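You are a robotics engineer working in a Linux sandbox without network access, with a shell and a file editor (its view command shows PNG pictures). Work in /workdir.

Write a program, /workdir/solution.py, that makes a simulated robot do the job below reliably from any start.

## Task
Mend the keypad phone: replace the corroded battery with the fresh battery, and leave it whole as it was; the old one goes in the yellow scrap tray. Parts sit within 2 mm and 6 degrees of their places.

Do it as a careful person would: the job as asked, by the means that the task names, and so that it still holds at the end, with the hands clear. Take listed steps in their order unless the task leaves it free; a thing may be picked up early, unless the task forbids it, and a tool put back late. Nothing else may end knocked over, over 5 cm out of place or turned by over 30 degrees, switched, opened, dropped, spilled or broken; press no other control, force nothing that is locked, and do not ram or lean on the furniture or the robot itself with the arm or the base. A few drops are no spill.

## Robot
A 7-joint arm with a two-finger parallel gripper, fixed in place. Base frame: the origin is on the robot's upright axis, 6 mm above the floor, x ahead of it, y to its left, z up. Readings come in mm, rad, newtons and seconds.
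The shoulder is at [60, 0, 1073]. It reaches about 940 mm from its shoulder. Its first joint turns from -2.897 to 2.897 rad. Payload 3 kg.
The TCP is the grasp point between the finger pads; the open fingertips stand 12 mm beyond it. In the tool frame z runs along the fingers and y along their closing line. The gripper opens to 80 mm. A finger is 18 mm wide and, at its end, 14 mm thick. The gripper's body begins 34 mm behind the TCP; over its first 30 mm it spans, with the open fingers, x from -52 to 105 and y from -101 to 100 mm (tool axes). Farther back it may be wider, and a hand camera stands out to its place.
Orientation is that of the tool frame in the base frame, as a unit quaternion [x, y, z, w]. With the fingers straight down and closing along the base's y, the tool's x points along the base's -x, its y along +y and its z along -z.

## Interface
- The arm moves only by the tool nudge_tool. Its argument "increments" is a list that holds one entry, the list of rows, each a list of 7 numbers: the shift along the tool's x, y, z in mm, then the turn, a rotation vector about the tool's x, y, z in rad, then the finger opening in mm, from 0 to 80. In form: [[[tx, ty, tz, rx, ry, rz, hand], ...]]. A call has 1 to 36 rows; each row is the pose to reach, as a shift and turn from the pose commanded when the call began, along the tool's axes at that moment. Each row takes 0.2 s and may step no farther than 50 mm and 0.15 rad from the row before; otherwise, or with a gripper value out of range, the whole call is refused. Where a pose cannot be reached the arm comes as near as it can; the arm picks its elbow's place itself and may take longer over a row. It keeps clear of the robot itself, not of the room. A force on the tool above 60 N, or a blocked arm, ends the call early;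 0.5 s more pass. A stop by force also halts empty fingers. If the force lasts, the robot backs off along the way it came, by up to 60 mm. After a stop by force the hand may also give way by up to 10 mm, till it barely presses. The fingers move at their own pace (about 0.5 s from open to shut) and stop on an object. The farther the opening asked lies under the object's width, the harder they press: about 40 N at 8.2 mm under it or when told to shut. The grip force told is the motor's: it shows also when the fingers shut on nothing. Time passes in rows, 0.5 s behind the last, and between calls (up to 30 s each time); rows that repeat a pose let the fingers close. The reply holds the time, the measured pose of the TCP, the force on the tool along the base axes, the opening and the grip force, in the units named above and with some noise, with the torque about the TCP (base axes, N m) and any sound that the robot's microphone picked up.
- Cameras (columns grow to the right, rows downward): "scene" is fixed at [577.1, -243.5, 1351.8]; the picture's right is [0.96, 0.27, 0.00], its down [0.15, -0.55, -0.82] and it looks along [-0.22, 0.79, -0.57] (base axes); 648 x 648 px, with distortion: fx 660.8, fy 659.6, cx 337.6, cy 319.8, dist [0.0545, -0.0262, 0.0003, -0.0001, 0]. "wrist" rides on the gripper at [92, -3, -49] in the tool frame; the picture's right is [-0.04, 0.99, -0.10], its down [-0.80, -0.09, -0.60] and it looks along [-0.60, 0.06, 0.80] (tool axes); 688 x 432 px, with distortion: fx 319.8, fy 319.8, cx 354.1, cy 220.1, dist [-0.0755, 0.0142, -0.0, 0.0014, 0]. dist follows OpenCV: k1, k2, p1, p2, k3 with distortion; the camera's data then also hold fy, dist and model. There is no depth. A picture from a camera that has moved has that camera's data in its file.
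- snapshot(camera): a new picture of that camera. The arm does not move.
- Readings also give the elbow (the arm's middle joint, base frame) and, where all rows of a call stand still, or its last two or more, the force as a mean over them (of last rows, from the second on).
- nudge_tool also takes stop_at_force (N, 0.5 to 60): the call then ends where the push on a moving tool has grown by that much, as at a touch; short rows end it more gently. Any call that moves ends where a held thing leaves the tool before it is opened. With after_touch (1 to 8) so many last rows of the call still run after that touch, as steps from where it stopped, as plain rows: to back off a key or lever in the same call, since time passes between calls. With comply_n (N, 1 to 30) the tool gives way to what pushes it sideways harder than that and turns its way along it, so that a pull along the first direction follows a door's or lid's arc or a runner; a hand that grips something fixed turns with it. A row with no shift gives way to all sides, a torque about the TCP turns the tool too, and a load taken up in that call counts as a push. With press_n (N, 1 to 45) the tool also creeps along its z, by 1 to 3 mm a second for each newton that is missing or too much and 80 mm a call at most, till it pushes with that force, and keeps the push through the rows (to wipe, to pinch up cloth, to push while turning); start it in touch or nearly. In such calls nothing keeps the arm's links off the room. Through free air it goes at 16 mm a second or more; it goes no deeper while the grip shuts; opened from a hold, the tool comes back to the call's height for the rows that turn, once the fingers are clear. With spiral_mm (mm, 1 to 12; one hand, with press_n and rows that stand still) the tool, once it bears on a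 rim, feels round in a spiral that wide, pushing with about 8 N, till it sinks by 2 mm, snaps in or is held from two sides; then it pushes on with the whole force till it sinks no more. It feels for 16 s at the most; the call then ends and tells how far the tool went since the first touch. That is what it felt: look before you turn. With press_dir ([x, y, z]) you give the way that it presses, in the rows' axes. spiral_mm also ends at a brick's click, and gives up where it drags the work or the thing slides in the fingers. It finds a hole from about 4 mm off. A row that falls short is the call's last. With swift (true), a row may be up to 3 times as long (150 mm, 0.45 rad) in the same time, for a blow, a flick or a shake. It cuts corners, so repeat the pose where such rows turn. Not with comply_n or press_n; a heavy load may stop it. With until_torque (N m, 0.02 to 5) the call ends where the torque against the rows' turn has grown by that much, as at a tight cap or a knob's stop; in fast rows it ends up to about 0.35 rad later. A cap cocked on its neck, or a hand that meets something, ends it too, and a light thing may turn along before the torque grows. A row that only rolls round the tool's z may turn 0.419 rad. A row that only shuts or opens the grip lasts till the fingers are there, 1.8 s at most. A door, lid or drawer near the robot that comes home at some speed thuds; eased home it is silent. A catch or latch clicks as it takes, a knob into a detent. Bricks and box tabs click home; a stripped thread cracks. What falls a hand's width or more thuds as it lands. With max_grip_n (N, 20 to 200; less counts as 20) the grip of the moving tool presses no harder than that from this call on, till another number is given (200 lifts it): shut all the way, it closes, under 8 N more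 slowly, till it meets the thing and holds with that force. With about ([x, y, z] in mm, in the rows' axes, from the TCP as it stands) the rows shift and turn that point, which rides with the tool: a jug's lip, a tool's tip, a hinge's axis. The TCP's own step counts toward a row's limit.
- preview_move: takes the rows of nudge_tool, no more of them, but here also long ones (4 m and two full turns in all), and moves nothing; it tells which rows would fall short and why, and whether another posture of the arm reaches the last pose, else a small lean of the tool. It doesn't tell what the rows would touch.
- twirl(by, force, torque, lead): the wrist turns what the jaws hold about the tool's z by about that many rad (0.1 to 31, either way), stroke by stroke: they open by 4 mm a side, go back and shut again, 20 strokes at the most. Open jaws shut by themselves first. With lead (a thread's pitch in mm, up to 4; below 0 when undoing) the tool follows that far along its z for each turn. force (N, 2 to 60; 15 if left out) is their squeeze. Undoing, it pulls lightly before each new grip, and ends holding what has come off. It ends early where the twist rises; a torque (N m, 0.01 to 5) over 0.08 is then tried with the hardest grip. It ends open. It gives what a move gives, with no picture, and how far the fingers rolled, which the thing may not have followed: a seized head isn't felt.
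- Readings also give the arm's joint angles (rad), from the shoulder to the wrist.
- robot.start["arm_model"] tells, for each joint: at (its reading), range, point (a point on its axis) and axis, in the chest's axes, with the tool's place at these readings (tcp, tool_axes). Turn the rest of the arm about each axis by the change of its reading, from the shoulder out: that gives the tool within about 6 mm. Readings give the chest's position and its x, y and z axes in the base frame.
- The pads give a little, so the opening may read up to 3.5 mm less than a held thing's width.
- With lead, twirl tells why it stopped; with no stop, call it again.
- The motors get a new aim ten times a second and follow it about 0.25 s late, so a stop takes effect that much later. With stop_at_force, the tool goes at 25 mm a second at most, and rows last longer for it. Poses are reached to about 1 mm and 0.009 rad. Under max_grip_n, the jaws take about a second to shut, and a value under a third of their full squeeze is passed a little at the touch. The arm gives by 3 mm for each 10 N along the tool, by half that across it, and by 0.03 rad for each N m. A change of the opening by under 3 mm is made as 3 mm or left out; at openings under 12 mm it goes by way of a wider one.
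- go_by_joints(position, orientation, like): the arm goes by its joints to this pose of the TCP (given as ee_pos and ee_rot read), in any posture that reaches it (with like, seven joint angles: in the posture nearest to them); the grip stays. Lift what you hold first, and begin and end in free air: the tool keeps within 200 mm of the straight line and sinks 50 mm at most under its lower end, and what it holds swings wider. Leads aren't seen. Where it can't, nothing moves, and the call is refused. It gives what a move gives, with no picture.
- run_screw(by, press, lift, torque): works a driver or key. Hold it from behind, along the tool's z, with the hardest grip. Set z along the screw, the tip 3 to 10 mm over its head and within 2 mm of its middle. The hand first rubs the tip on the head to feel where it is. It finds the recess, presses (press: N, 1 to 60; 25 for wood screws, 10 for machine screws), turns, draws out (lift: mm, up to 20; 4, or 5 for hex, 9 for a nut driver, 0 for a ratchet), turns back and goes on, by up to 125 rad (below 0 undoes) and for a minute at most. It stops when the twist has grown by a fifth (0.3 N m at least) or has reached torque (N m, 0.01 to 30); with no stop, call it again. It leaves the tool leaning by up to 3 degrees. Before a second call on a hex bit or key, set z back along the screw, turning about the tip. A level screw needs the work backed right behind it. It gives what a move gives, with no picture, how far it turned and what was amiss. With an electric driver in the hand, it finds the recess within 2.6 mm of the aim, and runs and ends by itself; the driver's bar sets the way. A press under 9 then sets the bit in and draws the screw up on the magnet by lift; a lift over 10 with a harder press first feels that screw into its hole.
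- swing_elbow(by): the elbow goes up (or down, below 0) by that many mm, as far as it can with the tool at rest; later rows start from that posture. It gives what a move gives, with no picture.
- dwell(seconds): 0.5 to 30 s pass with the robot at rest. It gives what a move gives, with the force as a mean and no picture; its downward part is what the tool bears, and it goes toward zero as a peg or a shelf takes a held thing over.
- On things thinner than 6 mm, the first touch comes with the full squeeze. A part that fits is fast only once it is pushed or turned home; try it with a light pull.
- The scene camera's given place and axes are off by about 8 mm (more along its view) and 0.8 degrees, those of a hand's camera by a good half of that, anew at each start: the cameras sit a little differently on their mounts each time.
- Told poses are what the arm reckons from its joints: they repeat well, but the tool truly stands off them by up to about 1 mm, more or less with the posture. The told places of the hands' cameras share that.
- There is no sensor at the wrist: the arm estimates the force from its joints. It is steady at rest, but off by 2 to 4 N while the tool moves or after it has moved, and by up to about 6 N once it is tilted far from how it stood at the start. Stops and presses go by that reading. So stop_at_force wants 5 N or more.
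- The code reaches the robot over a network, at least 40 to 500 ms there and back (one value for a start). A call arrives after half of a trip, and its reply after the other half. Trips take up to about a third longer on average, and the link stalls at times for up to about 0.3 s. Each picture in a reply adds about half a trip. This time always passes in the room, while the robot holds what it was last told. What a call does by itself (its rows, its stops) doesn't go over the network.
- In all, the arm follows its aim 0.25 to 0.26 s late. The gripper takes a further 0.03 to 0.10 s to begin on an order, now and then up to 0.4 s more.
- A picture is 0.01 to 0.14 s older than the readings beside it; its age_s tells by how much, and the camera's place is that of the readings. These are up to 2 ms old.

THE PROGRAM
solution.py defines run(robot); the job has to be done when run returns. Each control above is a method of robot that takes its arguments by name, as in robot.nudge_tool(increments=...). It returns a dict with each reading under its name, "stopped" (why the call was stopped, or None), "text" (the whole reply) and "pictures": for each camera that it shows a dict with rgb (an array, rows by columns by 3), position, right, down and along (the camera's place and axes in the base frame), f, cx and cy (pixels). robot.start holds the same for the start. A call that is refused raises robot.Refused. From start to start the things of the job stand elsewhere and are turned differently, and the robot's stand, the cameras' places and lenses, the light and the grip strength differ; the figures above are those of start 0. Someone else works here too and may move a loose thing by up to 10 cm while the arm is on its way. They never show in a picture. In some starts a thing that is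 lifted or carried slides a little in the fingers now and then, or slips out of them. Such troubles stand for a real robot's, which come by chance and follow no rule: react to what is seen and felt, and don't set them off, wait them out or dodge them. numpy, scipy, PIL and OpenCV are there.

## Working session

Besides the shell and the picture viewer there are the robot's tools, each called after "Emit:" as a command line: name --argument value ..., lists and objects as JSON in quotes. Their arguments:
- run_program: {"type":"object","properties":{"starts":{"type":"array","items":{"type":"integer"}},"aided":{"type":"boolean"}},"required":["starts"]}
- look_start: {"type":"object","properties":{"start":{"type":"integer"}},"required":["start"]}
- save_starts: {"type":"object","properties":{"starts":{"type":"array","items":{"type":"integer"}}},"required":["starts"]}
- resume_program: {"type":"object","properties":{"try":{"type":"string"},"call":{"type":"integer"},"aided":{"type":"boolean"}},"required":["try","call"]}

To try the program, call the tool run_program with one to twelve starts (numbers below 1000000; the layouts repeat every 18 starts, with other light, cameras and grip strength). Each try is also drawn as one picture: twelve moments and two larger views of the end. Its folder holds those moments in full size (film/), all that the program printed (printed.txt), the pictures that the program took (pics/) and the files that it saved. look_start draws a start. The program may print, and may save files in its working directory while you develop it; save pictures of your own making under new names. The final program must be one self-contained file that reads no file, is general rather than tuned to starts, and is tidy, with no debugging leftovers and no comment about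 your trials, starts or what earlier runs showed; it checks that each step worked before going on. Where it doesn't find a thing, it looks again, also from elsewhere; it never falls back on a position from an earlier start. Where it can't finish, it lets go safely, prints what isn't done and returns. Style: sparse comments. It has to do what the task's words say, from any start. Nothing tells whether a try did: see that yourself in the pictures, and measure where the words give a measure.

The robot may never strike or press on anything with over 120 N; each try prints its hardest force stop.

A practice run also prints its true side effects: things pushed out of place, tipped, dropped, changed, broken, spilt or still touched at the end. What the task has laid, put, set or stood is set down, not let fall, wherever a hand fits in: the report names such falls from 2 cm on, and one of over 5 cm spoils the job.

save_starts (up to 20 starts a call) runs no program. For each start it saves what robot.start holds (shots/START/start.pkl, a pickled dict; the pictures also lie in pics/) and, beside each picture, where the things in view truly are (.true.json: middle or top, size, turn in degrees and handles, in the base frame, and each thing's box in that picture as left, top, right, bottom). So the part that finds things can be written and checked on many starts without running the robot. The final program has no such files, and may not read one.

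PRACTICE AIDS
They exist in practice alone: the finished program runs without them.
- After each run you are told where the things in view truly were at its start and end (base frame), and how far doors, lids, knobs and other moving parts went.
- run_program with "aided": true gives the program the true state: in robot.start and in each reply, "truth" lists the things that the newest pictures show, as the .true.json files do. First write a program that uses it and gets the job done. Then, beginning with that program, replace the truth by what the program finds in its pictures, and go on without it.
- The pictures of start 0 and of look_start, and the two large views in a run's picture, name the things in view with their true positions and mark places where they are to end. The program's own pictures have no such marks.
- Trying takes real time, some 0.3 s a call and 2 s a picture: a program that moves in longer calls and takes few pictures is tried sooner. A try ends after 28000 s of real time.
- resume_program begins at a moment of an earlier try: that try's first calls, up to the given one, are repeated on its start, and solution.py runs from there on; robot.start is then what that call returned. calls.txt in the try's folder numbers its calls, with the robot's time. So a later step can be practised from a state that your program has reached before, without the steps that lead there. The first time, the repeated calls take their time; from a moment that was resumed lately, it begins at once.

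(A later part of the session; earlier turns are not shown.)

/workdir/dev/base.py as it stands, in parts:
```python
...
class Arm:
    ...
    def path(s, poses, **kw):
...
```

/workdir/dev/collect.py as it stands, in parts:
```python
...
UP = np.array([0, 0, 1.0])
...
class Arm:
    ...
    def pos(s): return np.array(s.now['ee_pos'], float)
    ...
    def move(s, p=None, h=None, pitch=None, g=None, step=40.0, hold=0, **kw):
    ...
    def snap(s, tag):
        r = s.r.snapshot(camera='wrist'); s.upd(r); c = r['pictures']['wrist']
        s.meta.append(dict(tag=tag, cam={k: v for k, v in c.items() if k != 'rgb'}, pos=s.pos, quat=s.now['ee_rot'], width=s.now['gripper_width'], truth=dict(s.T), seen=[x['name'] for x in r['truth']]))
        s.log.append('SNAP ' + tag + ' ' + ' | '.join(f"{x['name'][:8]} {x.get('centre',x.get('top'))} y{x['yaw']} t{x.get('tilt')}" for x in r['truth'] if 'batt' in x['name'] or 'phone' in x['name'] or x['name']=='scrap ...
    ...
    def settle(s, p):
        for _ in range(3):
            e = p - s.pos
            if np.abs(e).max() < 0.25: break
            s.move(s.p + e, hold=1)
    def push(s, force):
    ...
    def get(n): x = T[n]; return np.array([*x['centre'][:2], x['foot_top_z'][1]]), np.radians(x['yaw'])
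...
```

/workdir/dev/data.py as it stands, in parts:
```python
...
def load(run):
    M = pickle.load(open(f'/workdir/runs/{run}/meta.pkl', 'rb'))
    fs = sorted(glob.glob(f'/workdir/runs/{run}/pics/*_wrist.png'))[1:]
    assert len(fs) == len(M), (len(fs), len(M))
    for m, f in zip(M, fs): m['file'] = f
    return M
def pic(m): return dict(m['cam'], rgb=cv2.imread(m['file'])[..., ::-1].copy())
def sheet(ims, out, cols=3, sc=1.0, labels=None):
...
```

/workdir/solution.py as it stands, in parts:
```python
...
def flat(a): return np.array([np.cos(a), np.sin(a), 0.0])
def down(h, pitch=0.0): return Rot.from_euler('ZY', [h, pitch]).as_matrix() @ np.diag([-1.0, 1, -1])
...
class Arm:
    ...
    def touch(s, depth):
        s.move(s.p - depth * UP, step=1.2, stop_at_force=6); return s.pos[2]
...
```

View /workdir/pics/m.png

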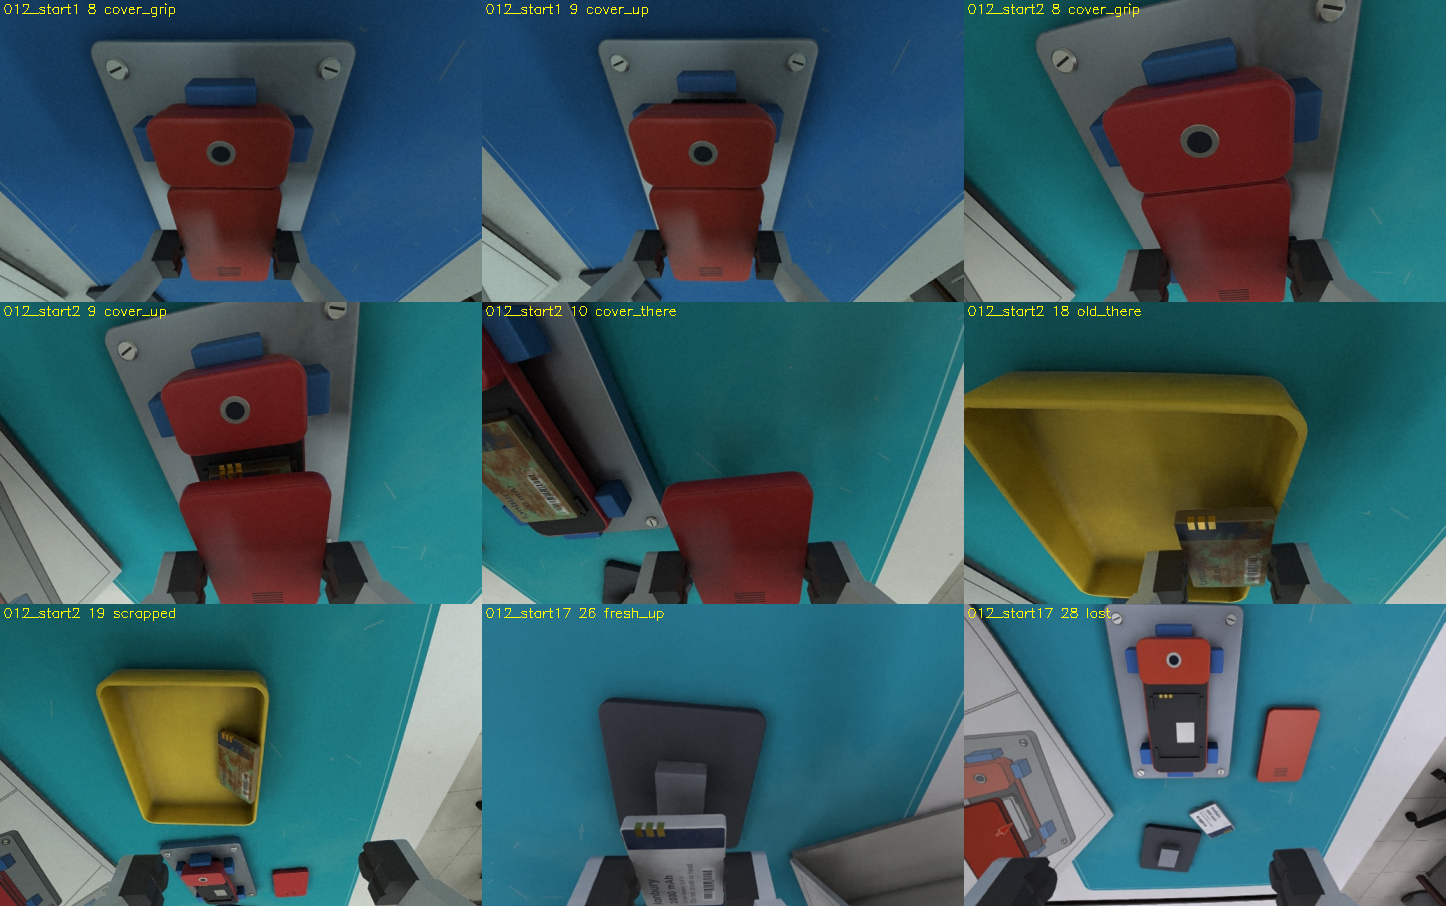

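```bash
cd /workdir; grep -v SNAP runs/012_start2/log.txt | sed -n 1,5p | sed 's/  */ /g' | cut -c1-400; grep -n "39.1\|36.8\|29.9" runs/012_start1/calls.txt; sed -n '/^import/,/^def job/p' dev/collect.py | head -n -1 > dev/base2.py; cat > dev/e8.py <<'EOF'
def run(robot):
    a = Arm(robot); a.p = np.array([265, 641, 785.62]); a.h = np.radians(141); a.g = 62.5
    for z in (778.3, 777.3, 776.4, 775.6):
        p = np.array([265, 641, z]); a.move(p, step=2, hold=1); a.settle(p)
        a.move(g=0, hold=3, max_grip_n=40); z0 = a.pos[2]; f0 = a.force; out = []
        for k in range(8):
            a.move(a.p + 0.6 * UP, hold=2); out.append((round(float(a.pos[2] - z0), 1), round(float((a.force - f0)[2]), 1), a.now.get('heard', '')))
            if a.pos[2] - z0 > 1.5: break
        a.move(a.p + 3 * UP, hold=1); a.snap('x')
        print(z0, out, a.T['red keypad phone']['centre'], a.T['battery cover']['centre'])
        print('   ', a.push(25)); a.move(g=62, hold=2); a.move(p + 8 * UP)
EOF
cat dev/base2.py dev/e8.py > solution.py
```

```text
3.1 aim [ 7.4690e+02 -3.2987e+02 1.0013e+03 -8.9000e-01 2.0000e-01] err [-9.8 0.5 1.1] F [ 0.7 -0.3 -0.4] w 80.0 g 0.1 q7 0.302 {} 
5.4 aim [ 6.3810e+02 -4.1797e+02 1.0013e+03 -8.9000e-01 2.0000e-01] err [-8. -1.6 1. ] F [ 0.8 -0.7 -0.3] w 80.0 g 0.0 q7 -0.033 {} 
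8.4 aim [ 715.67 -409.63 863.55 -1.86 0. ] err [-7.9 -0.4 1.1] F [ 0.8 -0.6 0. ] w 80.0 g 0.2 q7 0.955 {} 
11.3 aim [ 6.9276e+02 -4.4272e+02 8.3457e+02 -8.9000e-01 2.5000e-01] err [-5.7 2.9 6.3] F [ 1.5 -0.1 0.4] w 80.0 g 0.0 q7 0.251 {} 
13.7 aim [ 7.2789e+02 -3.7416e+02 8.4692e+02 -8.9000e-01 -1.0000e-01] err [1. 0.2 5.7] F [ 1.1 0. -0.7] w 80.0 g 0.0 q7 0.216 {} 
18:18 29.9 s nudge_tool
23:23 36.8 s nudge_tool
25:25 39.1 s nudge_tool
```

```bash
cd /workdir; python3 -c "
import pickle
for i in list(range(18))+[20,38]:
    d=pickle.load(open(f'shots/{i}/start.pkl','rb'))
    if d['ee_rot']!=[0,1,0,0] or i==2: print(i,d['ee_rot'],d['ee_pos'],d['joint angles'])
import sys; sys.path.insert(0,'dev'); import data, numpy as np
from scipy.spatial.transform import Rotation as Rot
for m in data.load('012_start2')[:8]: print(m['pos'], np.round(Rot.from_matrix(Rot.from_quat(m['quat']).as_matrix()@np.diag([-1,1,-1])).as_euler('ZYX'),3))
"
```

```text
2 [0.003, 1.0, 0.001, 0.0] [413.2, -254.6, 1048.2] [0.195, -0.436, -0.777, 2.454, -0.349, 1.037, -0.344]
3 [0.0, 1.0, 0.0, -0.001] [164.9, 519.8, 1030.6] [1.372, -0.009, 0.0, 2.189, 0.002, 0.96, 1.37]
4 [0.001, 1.0, 0.001, 0.0] [216.6, 348.4, 1072.9] [1.131, -0.513, 0.017, 2.578, 0.01, 1.077, 1.141]
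6 [0.001, 1.0, -0.002, 0.0] [233.6, 385.6, 1021.8] [1.15, -0.312, -0.002, 2.541, -0.002, 0.915, 1.15]
9 [-0.001, 1.0, 0.0, 0.0] [-26.4, 413.8, 992.2] [0.965, -0.379, 0.815, 2.571, 0.36, 0.871, 1.504]
11 [0.0, 1.0, 0.0, -0.001] [470.7, 270.8, 1071.7] [0.583, -0.162, 0.0, 2.255, 0.0, 1.052, 0.581]
12 [0.0, 1.0, 0.0, -0.001] [416.1, 182.6, 1063.5] [0.44, -0.442, 0.031, 2.543, 0.016, 1.042, 0.461]
13 [0.0, 1.0, 0.001, 0.0] [30.3, 403.3, 1074.5] [1.121, -0.499, 0.482, 2.508, 0.253, 1.094, 1.435]
14 [-0.001, 1.0, -0.001, -0.001] [219.9, 459.8, 1033.4] [1.234, -0.136, 0.002, 2.328, 0.002, 0.949, 1.232]
15 [-0.001, 1.0, 0.001, -0.001] [38.0, 553.0, 1057.9] [1.58, 0.03, 0.031, 2.068, 0.0, 1.044, 1.609]
20 [-0.001, 1.0, -0.001, 0.001] [193.5, -338.0, 1019.2] [-1.18, -0.511, -0.014, 2.721, -0.009, 0.929, -1.189]
[ 737.1 -329.4 1002.4] [-0.873  0.196  0.004]
[ 630.1 -419.6 1002.3] [-0.867  0.196  0.004]
[ 707.8 -410.   864.6] [-1.839  0.002  0.004]
[ 687.1 -439.8  840.9] [-0.991  0.205  0.005]
[ 728.9 -374.   852.6] [-0.993 -0.14   0.006]
[ 712.5 -350.8  829.1] [ 0.549  0.545 -0.054]
[ 695.5 -391.   844.3] [ 0.576 -0.001 -0.044]
[ 706.1 -398.   773.8] [ 0.576 -0.001 -0.044]
```

Emit:
resume_program --try "012_start1" --call 18 --aided true

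```text
start 1: the program ran to its end; ended at 157 s after 87 calls; force stops 0; side effects: the hand isn't clear of bc old; picture: runs/013_start1/film.png
truly, at the start (base frame, mm): fresh battery middle [201.0, 851.0, 754.0], turned -42.0 degrees; red keypad phone middle [277.0, 631.0, 762.0], turned -39.0 degrees; battery cover middle [265.0, 641.0, 766.0], turned -39.0 degrees; scrap top [443.0, 489.0, 741.0], turned -37.0 degrees; eye cup middle [499.0, 317.0, 745.0], turned -52.0 degrees; eye cup middle [541.0, 245.0, 745.0], turned -10.0 degrees; yellow scrap tray middle [443.0, 489.0, 749.0], turned -37.0 degrees; optical head middle [688.0, 387.0, 808.0], turned -28.0 degrees; stop collar middle [619.0, 135.0, 744.0], turned -7.0 degrees
truly, at the end (base frame, mm): fresh battery middle [201.0, 851.0, 754.0], turned -42.0 degrees; red keypad phone middle [277.0, 631.0, 762.0], turned -39.0 degrees; battery cover middle [265.0, 641.0, 767.0], turned -42.0 degrees; battery rest middle [199.0, 849.0, 744.0], turned -29.0 degrees; yellow scrap tray middle [443.0, 489.0, 749.0], turned -37.0 degrees; leaflet middle [488.0, 848.0, 869.0], turned -35.0 degrees
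778.5 [(2.8, -0.1, 'pop')] [277.0, 631.0, 767.0] [265.0, 641.0, 771.0]
    (np.float64(778.6), array([0.4, 0.1, 6.6]), ['snap'])
777.1 [(1.7, -0.1, 'pop')] [277.0, 631.0, 762.0] [265.0, 641.0, 770.0]
    (np.float64(778.0), array([-0.5, -3.6, 28.5]), [])
776.1 [(1.1, -0.4, ''), (1.1, -0.5, ''), (2.1, -1.4, '')] [277.0, 631.0, 762.0] [265.0, 641.0, 772.0]
    (np.float64(776.0), array([-1.3, -2.9, 26.7]), [])
776.2 [(0.0, 0.0, ''), (0.7, 0.8, ''), (1.7, -0.0, '')] [277.0, 631.0, 762.0] [266.0, 640.0, 772.0]
    (np.float64(775.7), array([-0.2, -0.8, 25.6]), [])
```

```bash
cd /workdir; cat > dev/e9.py <<'EOF'
def run(robot):
    a = Arm(robot)
    def rep():
        print(np.round(np.r_[a.p,a.h,a.pitch],3).tolist(), a.pos, np.round(Rot.from_matrix(Rot.from_quat(a.now['ee_rot']).as_matrix()@np.diag([-1,1,-1])).as_euler('ZYX'),3), a.now['joint angles'], a.now['time'], a.now['stopped'], [l for l in a.now['text'].split('\n')[12:]])
    for q in [(746.9,-329.87,1001.3,-0.89,0.2),(638.1,-417.97,1001.3,-0.89,0.2),(715.67,-409.63,863.55,-1.86,0),(692.76,-442.72,834.57,-0.89,0.25),(727.89,-374.16,846.92,-0.89,-0.1)]:
        a.move(q[:3], q[3], q[4], hold=2); rep()
        a.now = robot.dwell(seconds=0.5); rep()
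    print(a.now.keys())
    print(robot.preview_move(increments=[[[-100,0,0,0,0,0,80],[-250,0,0,0,0,0,80],[-400,0,0,0,0,0,80]]]))
    print(robot.preview_move(increments=[[[0,0,0,0,0,1,80],[0,0,0,0,0,2,80],[0,0,0,0,0,3,80]]]))
    print(robot.preview_move(increments=[[[0,0,0,0,0,1,80]]]))
EOF
cat dev/base2.py dev/e9.py > solution.py; for s in 0 1 7 10 17; do grep -v SNAP runs/012_start$s/log.txt | sed -n 1,7p | sed 's/.*err/err/; s/ F .*//' | tr '\n' ' '; echo; done
```

```text
err [ 0.4 -0.1 -0.4] err [-0.1 -0.2  0.4] err [ 0.3 -0.   0. ] err [0.  0.1 0.3] err [-0.1  0.   0.6] err [-0.6  0.2  0.4] err [ 0.1  0.4 -0.4] 
err [-0.3 -0.6  0. ] err [ 0.1  0.1 -0.1] err [ 0.   0.  -0.2] err [ 0.3 -0.1 -0.7] err [-0.6  0.2 -0.2] err [-0.3 -0.1  0.1] err [0.1 0.5 0.2] 
err [-0.1  0.   0.1] err [-0.2  0.3  0.4] err [-0.4 -0.  -0.3] err [0.1 0.4 0.2] err [-0.8 -0.2  0.1] err [-0.5  0.5  0.1] err [-0.2  0.1 -0.3] 
err [ 0.1  0.4 -0.3] err [0.3 0.2 0.3] err [ 0.  -0.1  0.1] err [ 0.3 -0.5  0.1] err [-0.6  0.1  0.2] err [0.5 0.4 0.3] err [ 0.5 -0.2  0.5] 
err [-0.3  0.5 -0.5] err [0.1 0.2 0.4] err [-0.   0.1  0.2] err [-0.2 -0.8  0.4] err [-0.6 -0.4  0. ] err [ 0.4 -0.1  0.4] err [-0.1  0.1  0.6] 
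```

Emit:
run_program --starts '[2]' --aided true

```text
start 2: the program ran to its end; ended at 19 s after 13 calls; force stops 0; side effects: none; picture: runs/014_start2/film.png
truly, at the start (base frame, mm): fresh battery middle [839.0, -310.0, 754.0], turned 157.0 degrees; red keypad phone middle [696.0, -407.0, 760.0], turned -141.0 degrees; battery cover middle [707.0, -398.0, 764.0], turned -141.0 degrees; scrap top [527.0, -501.0, 740.0], turned -152.0 degrees; yellow scrap tray middle [527.0, -501.0, 748.0], turned -152.0 degrees
truly, at the end (base frame, mm): fresh battery middle [839.0, -310.0, 754.0], turned 157.0 degrees; red keypad phone middle [696.0, -407.0, 760.0], turned -141.0 degrees; battery cover middle [707.0, -398.0, 764.0], turned -141.0 degrees; battery rest middle [837.0, -309.0, 744.0], turned -170.0 degrees; yellow scrap tray middle [527.0, -501.0, 748.0], turned -152.0 degrees; leaflet middle [746.0, -653.0, 869.0], turned -140.0 degrees
[420.0, 193.0, 265.0], 'yaw': -140.0, 'tilt': 0, 'foot_top_z': [736.0, 1001.0]}], 'pictures': {}}
{'stopped': None, 'text': 'would fall short: row 3 (row 3: joint 7 at its end (1 is at the shoulder); short by 0.0 mm and 0.942 rad; another posture of the arm reaches the last pose)', 'would fall short': 'row 3 (row 3: joint 7 at its end (1 is at the shoulder); short by 0.0 mm and 0.942 rad; another posture of the arm reaches the last pose)', 'truth': [{'name': 'fresh battery', 'centre': [839.0, -310.0, 754.0], 'size': [51.0, 33.0, 5.0], 'yaw': 157.0, 'tilt': 0, 'foot_top_z': [751.0, 757.0]}, {'name': 'red keypad phone', 'centre': [696.0, -407.0, 760.0], 'size': [108.0, 46.0, 14.0], 'yaw': -141.0, 'tilt': 0, 'foot_top_z': [753.0, 767.0]}, {'name': 'battery cover', 'centre': [707.0, -398.0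, 764.0], 'size': [79.0, 46.0, 7.0], 'yaw': -141.0, 'tilt': 0, 'foot_top_z': [760.0, 767.0]}, {'name': 'scrap', 'top': [527.0, -501.0, 740.0], 'size': [119.0, 90.0], 'yaw': -152.0}, {'name': 'battery rest', 'centre': [837.0, -309.0, 744.0], 'size': [91.0, 72.0, 15.0], 'yaw': -170.0, 'tilt': 0, 'foot_top_z': [736.0, 751.0]}, {'name': 'yellow scrap tray', 'centre': [527.0, -501.0, 748.0], 'size': [125.0, 96.0, 24.0], 'yaw': -152.0, 'tilt': 0, 'foot_top_z': [736.0, 760.0]}, {'name': 'leaflet', 'centre': [746.0, -653.0, 869.0], 'size': [420.0, 193.0, 265.0], 'yaw': -140.0, 'tilt': 0, 'foot_top_z': [736.0, 1001.0]}], 'pictures': {}}
{'stopped': None, 'text': 'every row is in reach', 'every row is in reach': '', 'truth': [{'name': 'fresh battery', 'centre': [839.0, -310.0, 754.0], 'size': [51.0, 33.0, 5.0], 'yaw': 157.0, 'tilt': 0, 'foot_top_z': [751.0, 757.0]}, {'name': 'red keypad phone', 'centre': [696.0, -407.0, 760.0], 'size': [108.0, 46.0, 14.0], 'yaw': -141.0, 'tilt': 0, 'foot_top_z': [753.0, 767.0]}, {'name': 'battery cover', 'centre': [707.0, -398.0, 764.0], 'size': [79.0, 46.0, 7.0], 'yaw': -141.0, 'tilt': 0, 'foot_top_z': [760.0, 767.0]}, {'name': 'scrap', 'top': [527.0, -501.0, 740.0], 'size': [119.0, 90.0], 'yaw': -152.0}, {'name': 'battery rest', 'centre': [837.0, -309.0, 744.0], 'size': [91.0, 72.0, 15.0], 'yaw': -170.0, 'tilt': 0, 'foot_top_z': [736.0, 751.0]}, {'name': 'yellow scrap tray', 'centre': [527.0, -501.0, 748.0], 'size': [125.0, 96.0, 24.0], 'yaw': -152.0, 'tilt': 0, 'foot_top_z': [736.0, 760.0]}, {'name': 'leaflet', 'centre': [746.0, -653.0, 869.0], 'size': [420.0, 193.0, 265.0], 'yaw': -140.0, 'tilt': 0, 'foot_top_z': [736.0, 1001.0]}], 'pictures': {}}
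```

```bash
cd /workdir; sed "s/'truth'.*//; s/  */ /g" runs/014_start2/printed.txt | head -12
```

```text
[746.9, -329.87, 1001.3, -0.89, 0.2] [ 737.1 -329.4 1002.4] [-0.873 0.196 0.004] [-0.312, 1.131, -0.581, 0.497, 0.581, 1.772, 0.302] 3.1 None ['chest axes: [[1.0, -0.0001, 0.0], [0.0001, 1.0, 0.0], [0.0, 0.0, 1.0]]']
[746.9, -329.87, 1001.3, -0.89, 0.2] [ 737.1 -329.5 1002.6] [-0.873 0.196 0.004] [-0.312, 1.131, -0.581, 0.497, 0.581, 1.772, 0.302] 4.3 None []
[638.1, -417.97, 1001.3, -0.89, 0.2] [ 629.8 -419.7 1002.5] [-0.873 0.194 -0. ] [-0.175, 0.864, -0.798, 1.134, 0.585, 1.557, -0.024] 6.3 None ['chest axes: [[1.0, -0.0001, 0.0], [0.0001, 1.0, 0.0], [0.0, 0.0, 1.0]]']
[638.1, -417.97, 1001.3, -0.89, 0.2] [ 629.9 -419.6 1002.4] [-0.873 0.194 -0. ] [-0.175, 0.864, -0.798, 1.134, 0.585, 1.559, -0.024] 7.5 None []
[715.67, -409.63, 863.55, -1.86, 0.0] [ 707.9 -410.3 864.5] [-1.839e+00 -1.000e-03 2.000e-03] [-0.086, 1.143, -0.843, 1.107, 0.815, 1.208, 0.96] 10.3 None ['chest axes: [[1.0, 0.0, 0.0], [0.0, 1.0, 0.0], [0.0, 0.0, 1.0]]']
[715.67, -409.63, 863.55, -1.86, 0.0] [ 708. -410.2 864.6] [-1.839e+00 -1.000e-03 2.000e-03] [-0.086, 1.141, -0.843, 1.107, 0.815, 1.208, 0.958] 11.4 None []
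[692.76, -442.72, 834.57, -0.89, 0.25] [ 687.2 -439.4 840.3] [-1.004 0.205 0.004] [-0.471, 1.401, -0.675, 0.436, 0.731, 1.597, 0.258] 13.9 None ['chest axes: [[1.0, 0.0, 0.0], [0.0, 1.0, 0.0], [0.0, 0.0, 1.0]]']
[692.76, -442.72, 834.57, -0.89, 0.25] [ 687.3 -439.3 840.4] [-1.004 0.205 0.004] [-0.469, 1.4, -0.675, 0.436, 0.731, 1.595, 0.26] 15.2 None []
[727.89, -374.16, 846.92, -0.89, -0.1] [ 729.9 -375.3 851.6] [-1.009 -0.148 0.002] [0.03, 1.08, -0.787, 1.286, 0.756, 0.941, 0.178] 17.2 None ['chest axes: [[1.0, 0.0001, 0.0], [-0.0001, 1.0, 0.0], [0.0, 0.0, 1.0]]']
[727.89, -374.16, 846.92, -0.89, -0.1] [ 730. -375.2 851.5] [-1.009 -0.148 0.002] [0.03, 1.08, -0.787, 1.286, 0.756, 0.941, 0.178] 18.4 None []
dict_keys(['stopped', 'text', 'time', 'ee_pos', 'ee_rot', 'wrist_force', 'mean force', 'ft_torque', 'gripper_width', 'grasp_force', 'joint angles', 'elbow', 'chest position', 'chest axes', 
{'stopped': None, 'text': 'would fall short: row 1, 2, 3 (row 1: the arm is stretched; short by 25.0 mm and 0.0 rad; no clear posture reaches the last pose from here)', 'would fall short': 'row 1, 2, 3 (row 1: the arm is stretched; short by 25.0 mm and 0.0 rad; no clear posture reaches the last pose from here)', 
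```

```bash
cd /workdir; cat > dev/e8.py <<'EOF'
def run(robot):
    a = Arm(robot); a.p = np.array([265, 641, 785.62]); a.h = np.radians(141); a.g = 62.5
    def rep(t=''):
        e = np.degrees(Rot.from_matrix(Rot.from_quat(a.now['ee_rot']).as_matrix()@np.diag([-1,1,-1])).as_euler('ZYX'))
        print(t, a.now['time'], 'aimz %.1f' % a.p[2], a.pos.tolist(), np.round(e,1).tolist(), np.round(a.force,1).tolist(), a.now['gripper_width'], a.now.get('heard',''))
    def tr():
        a.snap('x'); print('   ', [(a.T[k]['centre'], a.T[k]['yaw'], a.T[k]['tilt']) for k in ('red keypad phone', 'battery cover')])
    for z in (776.8, 776.8):
        p = np.array([265, 641, z]); a.move(p, step=2, hold=2); rep('down')
        a.move(g=0, hold=3, max_grip_n=40); rep('grip'); z0 = a.pos[2]
        for k in range(8):
            a.move(a.p + 0.6 * UP, hold=2); rep()
            if a.pos[2] - z0 > 1.0: break
        a.move(a.p + 4 * UP, hold=1); tr()
        print('   ', a.push(25)); rep('pushed'); tr(); a.move(g=62, hold=2); a.move(p + 8 * UP)
EOF
cat dev/base2.py dev/e8.py > solution.py
```

```text
(no output)
```

Emit:
resume_program --try "012_start1" --call 18 --aided true

```text
start 1: the program ran to its end; ended at 83 s after 37 calls; force stops 0; side effects: the hand isn't clear of bc old; picture: runs/015_start1/film.png
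truly, at the start (base frame, mm): fresh battery middle [201.0, 851.0, 754.0], turned -42.0 degrees; red keypad phone middle [277.0, 631.0, 762.0], turned -39.0 degrees; battery cover middle [265.0, 641.0, 766.0], turned -39.0 degrees; scrap top [443.0, 489.0, 741.0], turned -37.0 degrees; eye cup middle [499.0, 317.0, 745.0], turned -52.0 degrees; eye cup middle [541.0, 245.0, 745.0], turned -10.0 degrees; yellow scrap tray middle [443.0, 489.0, 749.0], turned -37.0 degrees; optical head middle [688.0, 387.0, 808.0], turned -28.0 degrees; stop collar middle [619.0, 135.0, 744.0], turned -7.0 degrees
truly, at the end (base frame, mm): fresh battery middle [201.0, 851.0, 754.0], turned -42.0 degrees; red keypad phone middle [277.0, 631.0, 762.0], turned -39.0 degrees; battery cover middle [265.0, 641.0, 767.0], turned -39.0 degrees; battery rest middle [199.0, 849.0, 744.0], turned -29.0 degrees; yellow scrap tray middle [443.0, 489.0, 749.0], turned -37.0 degrees; leaflet middle [488.0, 848.0, 869.0], turned -35.0 degrees
down 32.2 aimz 776.8 [264.6, 641.4, 776.8] [140.8, 0.0, 0.1] [-1.0, -0.8, 0.6] 62.6 
grip 34.1 aimz 776.8 [264.4, 641.2, 776.8] [140.8, -0.0, 0.3] [-3.5, -0.7, 0.8] 47.9 
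 35.5 aimz 777.4 [264.4, 641.2, 776.8] [140.8, -0.0, 0.3] [-4.5, -0.4, 0.8] 47.9 
 37.0 aimz 778.0 [264.9, 641.2, 778.0] [140.8, -0.0, 0.3] [-2.9, -0.3, 0.4] 47.9 pop
    [([277.0, 631.0, 767.0], -39.0, 0), ([265.0, 640.0, 771.0], -39.0, 0)]
    (np.float64(776.9), array([-1. , -1.8,  8.1]), ['snap'])
pushed 47.4 aimz 776.9 [264.3, 641.2, 777.0] [140.8, 0.0, 0.1] [0.0, 0.5, 0.6] 47.9 
    [([277.0, 631.0, 762.0], -39.0, 0), ([265.0, 641.0, 766.0], -39.0, 0)]
down 52.8 aimz 776.8 [265.2, 640.8, 776.6] [140.8, 0.0, 0.1] [-0.4, 0.3, 0.9] 61.9 
grip 54.6 aimz 776.8 [264.9, 640.6, 776.7] [140.8, 0.1, 0.3] [-1.0, -2.2, 1.0] 47.9 
 56.0 aimz 777.4 [264.9, 640.6, 776.7] [140.8, 0.1, 0.3] [-1.1, -3.6, 1.2] 47.9 
 58.2 aimz 778.0 [265.1, 642.2, 779.6] [140.8, -0.1, 0.1] [-0.3, -0.4, -0.1] 47.9 pop
    [([277.0, 631.0, 762.0], -39.0, 0), ([265.0, 641.0, 771.0], -39.0, 0)]
    (np.float64(777.5), array([-0.6, -1.2, 26.2]), [])
pushed 79.9 aimz 777.5 [265.0, 641.0, 777.7] [140.8, -0.0, 0.3] [-0.2, -1.0, 2.8] 47.9 
    [([277.0, 631.0, 762.0], -39.0, 0), ([265.0, 641.0, 767.0], -39.0, 0)]
```

```bash
cd /workdir; tail -1 runs/015_start1/calls.txt; cat > dev/e10.py <<'EOF'
def run(robot):
    a = Arm(robot); a.h = np.radians(141); a.g = 62.0; u = flat(np.radians(-39)); n = flat(np.radians(51)); C = np.array([264.9, 641, 0])
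    def tr():
        a.snap('x'); return [(a.T[k]['centre'], a.T[k]['yaw'], a.T[k]['tilt']) for k in ('red keypad phone', 'battery cover')]
    def press():
        a.move(C + 790 * UP); a.move(g=14, hold=2); z = a.touch(12); r = a.push(48); a.move(C + 790 * UP); print('   press from', z, r)
    press(); print(tr())
    for du, mode in [(14.5, 'pull'), (26, 'pull'), (0, 'fast'), (0, 'peel'), (14.5, 'pull'), (-12, 'pull'), (0, 'fast')]:
        p = C + du * u + 776 * UP; a.move(p + 12 * UP, g=62, hold=2); a.move(p, step=2, hold=2)
        a.move(g=0, hold=3, max_grip_n=40); g = a.pos; out = []; f0 = a.force
        if mode == 'pull':
            for k in range(8):
                a.move(a.p + 1.5 * UP, hold=2); out.append((round(float(a.pos[2] - g[2]), 1), round(float((a.force - f0)[2]), 1), a.now.get('heard', '')))
                if a.pos[2] - g[2] > 1.0: break
        elif mode == 'fast':
            a.move(p + 8 * UP, hold=2); out.append(a.now.get('heard', ''))
        else:
            piv = p - 41 * u - 13 * UP
            for k in range(1, 9):
                th = 0.015 * k; a.move(piv + down(a.h, th) @ down(a.h).T @ (p - piv) - 0.5 * UP, pitch=th, hold=2)
                out.append((round(float(a.pos[2] - g[2]), 1), round(float((a.force - f0)[2]), 1), round(float(np.array(a.now['ft_torque']) @ n), 2), a.now.get('heard', '')))
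                if a.now.get('heard'): break
        a.move(p + 6 * UP, pitch=0, hold=1); print(du, mode, out, tr())
        a.move(g + 3 * UP, hold=2); a.settle(g + 3 * UP); r = a.push(20); print('   back', g[2], r); a.move(g=62, hold=2); a.move(p + 14 * UP)
        if not r[2]: press()
EOF
cat dev/base2.py dev/e10.py > solution.py
```

```text
55 83.2 s nudge_tool
```

Emit:
resume_program --try "015_start1" --call 55 --aided true

```text
start 1: the program ran to its end; ended at 281 s after 134 calls; force stops 0; side effects: the hand isn't clear of bc old; picture: runs/016_start1/film.png
truly, at the start (base frame, mm): fresh battery middle [201.0, 851.0, 754.0], turned -42.0 degrees; red keypad phone middle [277.0, 631.0, 762.0], turned -39.0 degrees; battery cover middle [265.0, 641.0, 766.0], turned -39.0 degrees; scrap top [443.0, 489.0, 741.0], turned -37.0 degrees; eye cup middle [499.0, 317.0, 745.0], turned -52.0 degrees; eye cup middle [541.0, 245.0, 745.0], turned -10.0 degrees; yellow scrap tray middle [443.0, 489.0, 749.0], turned -37.0 degrees; optical head middle [688.0, 387.0, 808.0], turned -28.0 degrees; stop collar middle [619.0, 135.0, 744.0], turned -7.0 degrees
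truly, at the end (base frame, mm): fresh battery middle [201.0, 851.0, 754.0], turned -42.0 degrees; red keypad phone middle [277.0, 631.0, 762.0], turned -39.0 degrees; battery cover middle [265.0, 641.0, 766.0], turned -39.0 degrees; battery rest middle [199.0, 849.0, 744.0], turned -29.0 degrees; yellow scrap tray middle [443.0, 489.0, 749.0], turned -37.0 degrees; leaflet middle [488.0, 848.0, 869.0], turned -35.0 degrees
   press from 783.3 (np.float64(781.4), array([-2.5, -1.7, 37.4]), ['snap'])
[([277.0, 631.0, 762.0], -39.0, 0), ([265.0, 641.0, 766.0], -39.0, 0)]
14.5 pull [(0.0, -2.3, ''), (0.0, -5.3, ''), (4.0, -2.7, 'pop')] [([277.0, 631.0, 768.0], -39.0, 0), ([265.0, 641.0, 771.0], -39.0, 0)]
   back 775.9 (np.float64(775.7), array([ 0.3, -2.2,  6.9]), ['snap'])
26 pull [(0.1, -2.5, ''), (0.1, -7.9, ''), (4.3, -0.1, 'pop')] [([277.0, 631.0, 768.0], -39.0, 0), ([265.0, 641.0, 772.0], -39.0, 0)]
   back 775.4 (np.float64(775.3), array([-1. ,  0. ,  0.9]), ['snap'])
0 fast ['pop'] [([277.0, 631.0, 768.0], -39.0, 0), ([265.0, 641.0, 772.0], -39.0, 0)]
   back 775.5 (np.float64(775.5), array([-0.3, -0.8,  5.3]), ['snap'])
0 peel [(0.0, 0.5, 0.28, ''), (0.0, 0.2, 0.25, ''), (3.3, -0.1, -0.17, 'pop')] [([276.0, 631.0, 767.0], -39.0, 1), ([264.0, 641.0, 771.0], -39.0, 1)]
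   back 775.5 (np.float64(775.6), array([-2.1, -0.7,  6.2]), ['snap'])
14.5 pull [(0.0, -2.4, ''), (0.0, -7.9, ''), (3.7, -1.5, 'pop')] [([277.0, 631.0, 769.0], -39.0, 0), ([265.0, 641.0, 773.0], -39.0, 0)]
   back 775.2 (np.float64(775.1), array([-1. ,  1.1,  0.4]), ['snap'])
-12 pull [(0.0, -2.4, ''), (0.0, -5.4, ''), (3.9, -0.7, 'pop')] [([277.0, 631.0, 768.0], -39.0, 0), ([265.0, 641.0, 771.0], -39.0, 0)]
   back 776.1 (np.float64(776.3), array([-1.1,  0.5,  6. ]), ['snap'])
0 fast ['pop'] [([277.0, 631.0, 768.0], -39.0, 0), ([265.0, 641.0, 772.0], -39.0, 0)]
   back 775.6 (np.float64(775.8), array([-0.5, -1. ,  4.7]), ['snap'])
```

```bash
cd /workdir; grep -n snapshot runs/016_start1/calls.txt | sed -n 10,13p; cat > dev/e11.py <<'EOF'
def run(robot):
    a = Arm(robot); a.h = np.radians(141); a.g = 62.0; u = flat(np.radians(-39)); n = flat(np.radians(51)); C = np.array([264.9, 641, 0])
    def tr():
        a.snap('x'); return [(a.T[k]['centre'], a.T[k]['yaw'], a.T[k]['tilt']) for k in ('red keypad phone', 'battery cover')]
    def press():
        a.move(C + 790 * UP); a.move(g=14, hold=2); z = a.touch(12); r = a.push(48); a.move(C + 790 * UP); print('   press from', z, r)
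    press(); print(tr())
    B = np.array([u, n, UP])
    for d, F in [(-u, 14), (u, 14), (n, 14), (-n, 22), (-u, 22)]:
        p = C + 776 * UP; a.move(p + 12 * UP, g=62, hold=2); a.move(p, step=2, hold=2)
        a.move(g=0, hold=3, max_grip_n=40); g = a.pos; out = []; f0 = a.force
        def rec(): out.append(f"{np.round(B@(a.pos-g),1).tolist()}{np.round(B@(a.force-f0)).astype(int).tolist()}{a.now.get('heard', '')}".replace(' ', ''))
        for k in range(8):
            a.move(a.p + 1.5 * d, hold=2); rec()
            if (a.force - f0) @ d > F or (a.pos - g) @ d > 2: break
        out.append('UP')
        for k in range(12):
            a.move(a.p + 1.5 * UP + d * (F - (a.force - f0) @ d) / 5, hold=2); rec()
            if a.pos[2] - g[2] > 1.5: break
        a.move(p + 6 * UP, pitch=0, hold=1); print(np.round(B @ d), ' '.join(out), tr())
        a.move(g + 3 * UP, hold=2); a.settle(g + 3 * UP); r = a.push(20); print('   back', g[2], r); a.move(g=62, hold=2); a.move(p + 14 * UP)
        press()
EOF
cat dev/base2.py dev/e11.py > solution.py
```

```text
39:39 60.6 s snapshot
53:53 80.2 s snapshot
75:75 112.1 s snapshot
83:83 124.0 s snapshot
```

Emit:
resume_program --try "015_start1" --call 55 --aided true

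```text
start 1: the program ran to its end; ended at 477 s after 267 calls; force stops 4, the hardest at 68 N; side effects: none; picture: runs/017_start1/film.png
truly, at the start (base frame, mm): fresh battery middle [201.0, 851.0, 754.0], turned -42.0 degrees; red keypad phone middle [277.0, 631.0, 762.0], turned -39.0 degrees; battery cover middle [265.0, 641.0, 766.0], turned -39.0 degrees; scrap top [443.0, 489.0, 741.0], turned -37.0 degrees; eye cup middle [499.0, 317.0, 745.0], turned -52.0 degrees; eye cup middle [541.0, 245.0, 745.0], turned -10.0 degrees; yellow scrap tray middle [443.0, 489.0, 749.0], turned -37.0 degrees; optical head middle [688.0, 387.0, 808.0], turned -28.0 degrees; stop collar middle [619.0, 135.0, 744.0], turned -7.0 degrees
truly, at the end (base frame, mm): fresh battery middle [201.0, 851.0, 754.0], turned -42.0 degrees; red keypad phone middle [234.0, 564.0, 744.0], turned -38.0 degrees; battery cover middle [222.0, 573.0, 748.0], turned -41.0 degrees; battery rest middle [199.0, 849.0, 744.0], turned -29.0 degrees; yellow scrap tray middle [443.0, 489.0, 749.0], turned -37.0 degrees; leaflet middle [488.0, 848.0, 869.0], turned -35.0 degrees
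 783.0 (np.float64(781.5), array([-1., -3., 36.]), ['snap'])
[1. 0. 0.] [0.0,0.0,0.0][-3,2,0] [0.1,0.1,0.0][-6,0,0] [0.1,0.1,0.0][-9,2,0] [0.0,0.0,0.0][-12,4,0] [0.7,0.1,1.1][-11,1,-1]pop [0.8,-0.0,1.4][-14,1,-1] [0.6,-0.3,1.6][-19,2,-1] [0.6,-0.3,1.6][-20,1,-1] UP [2.0,-0.8,5.6][-29,3,1]pop [([277.0, 631.0, 764.0], -39.0, 0), ([265.0, 640.0, 772.0], -39.0, 1)]
   back 775.8 (np.float64(776.8), array([-0.2, -3.2,  6.3]), ['snap'])
   press from 783.0 (np.float64(781.6), array([-1.8, -2.3, 37.9]), ['snap'])
STOP stopped in row 2: the force on the tool passed its limit at 62 N (the readings are from after the stop); the commanded pose is now the measured one
STOP stopped in row 2: the force on the tool passed its limit at 63 N (the readings are from after the stop); the commanded pose is now the measured one
STOP stopped in row 3: the force on the tool passed its limit at 61 N (the readings are from after the stop); the commanded pose is now the measured one
STOP stopped in row 2: the force on the tool passed its limit at 68 N (the readings are from after the stop); the commanded pose is now the measured one
[0. 1. 0.] [0.0,0.0,0.0][0,-4,2] [-0.1,0.1,0.0][0,-8,3] [0.0,0.1,0.0][2,-11,4] [0.0,0.1,0.0][4,-19,7] [-0.0,0.2,-0.1][3,-22,6] [0.0,0.3,-0.2][3,-26,6] [-0.0,0.4,-0.3][6,-33,8] [-0.0,0.4,-0.4][7,-36,10] UP [-0.1,0.7,-0.7][0,-5,2]pop [-0.2,0.9,-0.3][1,-16,2] [-0.6,1.1,-0.2][3,-31,6] [-0.8,1.5,-0.6][8,-55,12] [-0.4,1.6,-2.9][2,-7,0]snap [-0.5,2.0,-2.1][4,-20,4]pop [-0.6,2.6,-2.3][6,-37,8] [-1.2,4.2,-3.3][5,-53,13] [-0.7,6.6,-3.4][-1,-57,17]pop [-1.2,7.9,-4.0][9,-41,17]snap [-1.5,8.4,-4.8][4,-52,24] [-0.8,7.6,-5.6][4,-11,6] [([277.0, 631.0, 762.0], -39.0, 0), ([267.0, 644.0, 770.0], -39.0, 4)]
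   back 776.3 (np.float64(775.8), array([-1. , -1.4, 22.9]), [])
   press from 782.2 (np.float64(779.7), array([-1.9, -3.3, 36.2]), ['snap'])
[-0. -1.  0.] [0.2,-1.2,-0.2][1,1,-1] [0.1,-2.9,0.0][1,0,-1] UP [-0.0,-6.8,0.8][0,1,-6] [0.3,-11.1,2.4][1,-1,-5] [([262.0, 611.0, 767.0], -36.0, 12), ([250.0, 621.0, 771.0], -39.0, 12)]
   back 780.2 (np.float64(778.3), array([ 1.2,  0.2, 22.1]), [])
   press from 777.9 (np.float64(772.1), array([ 0.5,  1.7, 32. ]), [])
[-1. -0.  0.] [-1.0,0.3,0.0][-1,0,1] [-2.8,0.4,-0.2][1,0,1] UP [-7.8,0.3,0.3][0,0,2] [-12.8,0.4,1.7][0,0,1] [([234.0, 564.0, 744.0], -38.0, 0), ([222.0, 573.0, 748.0], -41.0, 0)]
   back 776.2 (np.float64(771.0), array([ 0.8, -1.4, 21.6]), [])
   press from 777.8 (np.float64(772.0), array([ 0.9,  1. , 32.1]), [])
```

```bash
cd /workdir; sed -n 3,5p runs/017_start1/printed.txt; sed -i 's/if (a.force - f0) @ d > F or/if -(a.force - f0) @ d > F - 2 or a.now.get("heard") or/; s/d \* (F - (a.force - f0) @ d) \/ 5/d * np.clip((F + (a.force - f0) @ d) \/ 5, -1, 1)/; s/for d, F in .*/for d, F in [(-u, 10), (u, 12), (-u, 18), (n, 12), (-n, 20)]:/' dev/e11.py; cat dev/base2.py dev/e11.py > solution.py
```

```text
[-1. -0.  0.] [0.0,0.0,0.0][3,-2,1] [0.0,0.0,0.0][4,-1,1] [0.0,0.0,0.0][7,-3,2] [-0.1,0.1,0.0][11,-4,3] [-0.1,0.1,0.0][14,-6,3] [-0.1,0.0,0.0][15,-5,3] [-0.2,0.1,0.0][18,-7,4] [-0.2,0.1,0.0][22,-8,5] UP [-0.5,0.1,0.0][35,-12,6] [-14.2,1.2,2.0][33,-6,3]pop,pop [([277.0, 630.0, 766.0], -39.0, 2), ([266.0, 640.0, 773.0], -39.0, 1)]
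   back 775.8 (np.float64(777.9), array([-1.6, -0.1,  3.1]), ['snap'])
   press from 783.0 (np.float64(781.5), array([-1., -3., 36.]), ['snap'])
```

Emit:
resume_program --try "015_start1" --call 55 --aided true

```text
start 1: the program ran to its end; ended at 425 s after 232 calls; force stops 0; side effects: the hand isn't clear of bc old; picture: runs/018_start1/film.png
truly, at the start (base frame, mm): fresh battery middle [201.0, 851.0, 754.0], turned -42.0 degrees; red keypad phone middle [277.0, 631.0, 762.0], turned -39.0 degrees; battery cover middle [265.0, 641.0, 766.0], turned -39.0 degrees; scrap top [443.0, 489.0, 741.0], turned -37.0 degrees; eye cup middle [499.0, 317.0, 745.0], turned -52.0 degrees; eye cup middle [541.0, 245.0, 745.0], turned -10.0 degrees; yellow scrap tray middle [443.0, 489.0, 749.0], turned -37.0 degrees; optical head middle [688.0, 387.0, 808.0], turned -28.0 degrees; stop collar middle [619.0, 135.0, 744.0], turned -7.0 degrees
truly, at the end (base frame, mm): fresh battery middle [201.0, 851.0, 754.0], turned -42.0 degrees; red keypad phone middle [277.0, 631.0, 762.0], turned -39.0 degrees; battery cover middle [265.0, 641.0, 766.0], turned -39.0 degrees; battery rest middle [199.0, 849.0, 744.0], turned -29.0 degrees; yellow scrap tray middle [443.0, 489.0, 749.0], turned -37.0 degrees; leaflet middle [488.0, 848.0, 869.0], turned -35.0 degrees
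   press from 783.3 (np.float64(781.4), array([-2.5, -1.7, 37.4]), ['snap'])
[([277.0, 631.0, 762.0], -39.0, 0), ([265.0, 641.0, 766.0], -39.0, 0)]
[-1. -0.  0.] [0.0,0.0,0.0][3,-2,1] [0.0,0.0,0.0][4,-1,1] [0.0,0.0,0.0][7,-3,2] [-0.1,0.1,0.0][11,-4,3] UP [-0.1,0.1,0.0][11,-3,0] [-0.1,0.1,0.0][9,-2,-3] [-1.4,0.5,3.5][8,-1,0]pop,pop [([277.0, 631.0, 764.0], -39.0, 0), ([265.0, 641.0, 772.0], -39.0, 0)]
   back 775.8 (np.float64(777.0), array([-0.3, -0.1,  3.7]), ['snap'])
   press from 782.9 (np.float64(781.3), array([-0.5, -2.2, 37. ]), ['snap'])
[1. 0. 0.] [0.1,-0.1,0.0][-3,2,0] [0.1,-0.1,0.1][-7,3,0] [0.1,-0.1,0.1][-8,2,0] [0.1,-0.1,0.1][-11,4,0] UP [0.6,-0.4,1.9][-11,2,0]pop [([277.0, 630.0, 768.0], -39.0, 0), ([265.0, 640.0, 772.0], -39.0, 0)]
   back 776.0 (np.float64(776.2), array([ 1. , -1.8,  5.6]), ['snap'])
   press from 781.9 (np.float64(781.5), array([ 0.2, -1.3, 43.1]), [])
[-1. -0.  0.] [0.1,-0.1,0.0][2,1,0] [0.0,0.0,0.0][5,-1,1] [0.0,0.0,0.0][9,-2,2] [0.0,0.0,0.0][12,-4,3] [0.0,0.0,0.0][13,-3,2] [0.0,0.0,0.0][17,-4,3] UP [0.0,0.0,0.0][17,-3,1] [0.0,0.0,0.0][18,-4,-2] [-1.4,0.3,1.8][14,-4,-2]pop [([277.0, 631.0, 762.0], -39.0, 0), ([265.0, 641.0, 772.0], -39.0, 0)]
   back 776.2 (np.float64(777.0), array([-0.2, -1.1, 22. ]), [])
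   press from 783.1 (np.float64(781.4), array([-1.3, -2.3, 36.1]), ['snap'])
[0. 1. 0.] [-0.1,0.1,0.0][0,-4,1] [-0.1,0.1,0.0][2,-10,3] [0.0,0.1,0.0][4,-14,4] UP [0.0,0.1,-0.1][3,-13,2] [0.0,0.1,0.0][1,-8,-3] [0.0,0.1,0.0][2,-10,-4] [-0.1,4.8,5.2][-1,-3,-2]pop [([277.0, 632.0, 768.0], -39.0, 0), ([265.0, 641.0, 771.0], -39.0, 0)]
   back 776.3 (np.float64(776.2), array([-2. , -0.8,  8.5]), ['snap'])
   press from 781.9 (np.float64(781.5), array([-0.5, -1.5, 43. ]), [])
[-0. -1.  0.] [0.0,0.0,0.0][-2,3,0] [0.4,-0.5,0.4][-2,8,-1]pop UP [0.6,-1.5,3.8][-1,7,2] [([277.0, 631.0, 768.0], -39.0, 0), ([265.0, 640.0, 772.0], -39.0, 0)]
   back 775.6 (np.float64(775.6), array([-0.4, -2.3,  8. ]), ['snap'])
   press from 781.6 (np.float64(781.2), array([ 0. , -2. , 43.6]), [])
```

```bash
cd /workdir; cat > dev/z1.py <<'EOF'
import sys; sys.path.insert(0,'dev')
from data import *
ims=[];L=[]
def proj(c,p):
    d=np.array(p)-c['position']; z=d@c['along']; return c['cx']+c['f']*d@c['right']/z, c['cy']+c['f']*d@c['down']/z
for run,tag,name in [('012_start0','fresh','fresh battery'),('012_start7','fresh','fresh battery'),('012_start10','fresh','fresh battery'),('012_start17','fresh','fresh battery'),('012_start0','fresh_hover','fresh battery'),('012_start7','fresh_hover','fresh battery'),('012_start7','old_grip','corroded battery'),('012_start10','old','corroded battery'),('012_start0','back_hover','battery cover'),('012_start7','back_up','battery cover'),('012_start7','seated','fresh battery'),('012_start0','done','battery cover')]:
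    m=[m for m in load(run) if m['tag']==tag][-1]; c=pic(m); x,y=proj(c,m['truth'][name]['centre'])
    if 'back' in tag: y-=90
    x=int(np.clip(x,110,578)); y=int(np.clip(y,95,337))
    ims.append(c['rgb'][y-95:y+95,x-110:x+110]); L.append(run+' '+tag)
sheet(ims,'pics/m.png',4,2.1,L)
ims=[]
for i in list(range(36))+[38,46]:
    d=pickle.load(open(f'shots/{i}/start.pkl','rb'))['pictures']['scene']
    t=[x for x in json.load(open(f'shots/{i}/pics/000_scene.true.json'))['things'] if x['name']=='fresh battery'][0]; b=t['box']; x=(b[0]+b[2])//2;y=(b[1]+b[3])//2
    ims.append(d['rgb'][y-40:y+40,x-40:x+40])
sheet(ims,'pics/m2.png',13,1.2)
EOF
python3 dev/z1.py
```

```text
(no output)
```

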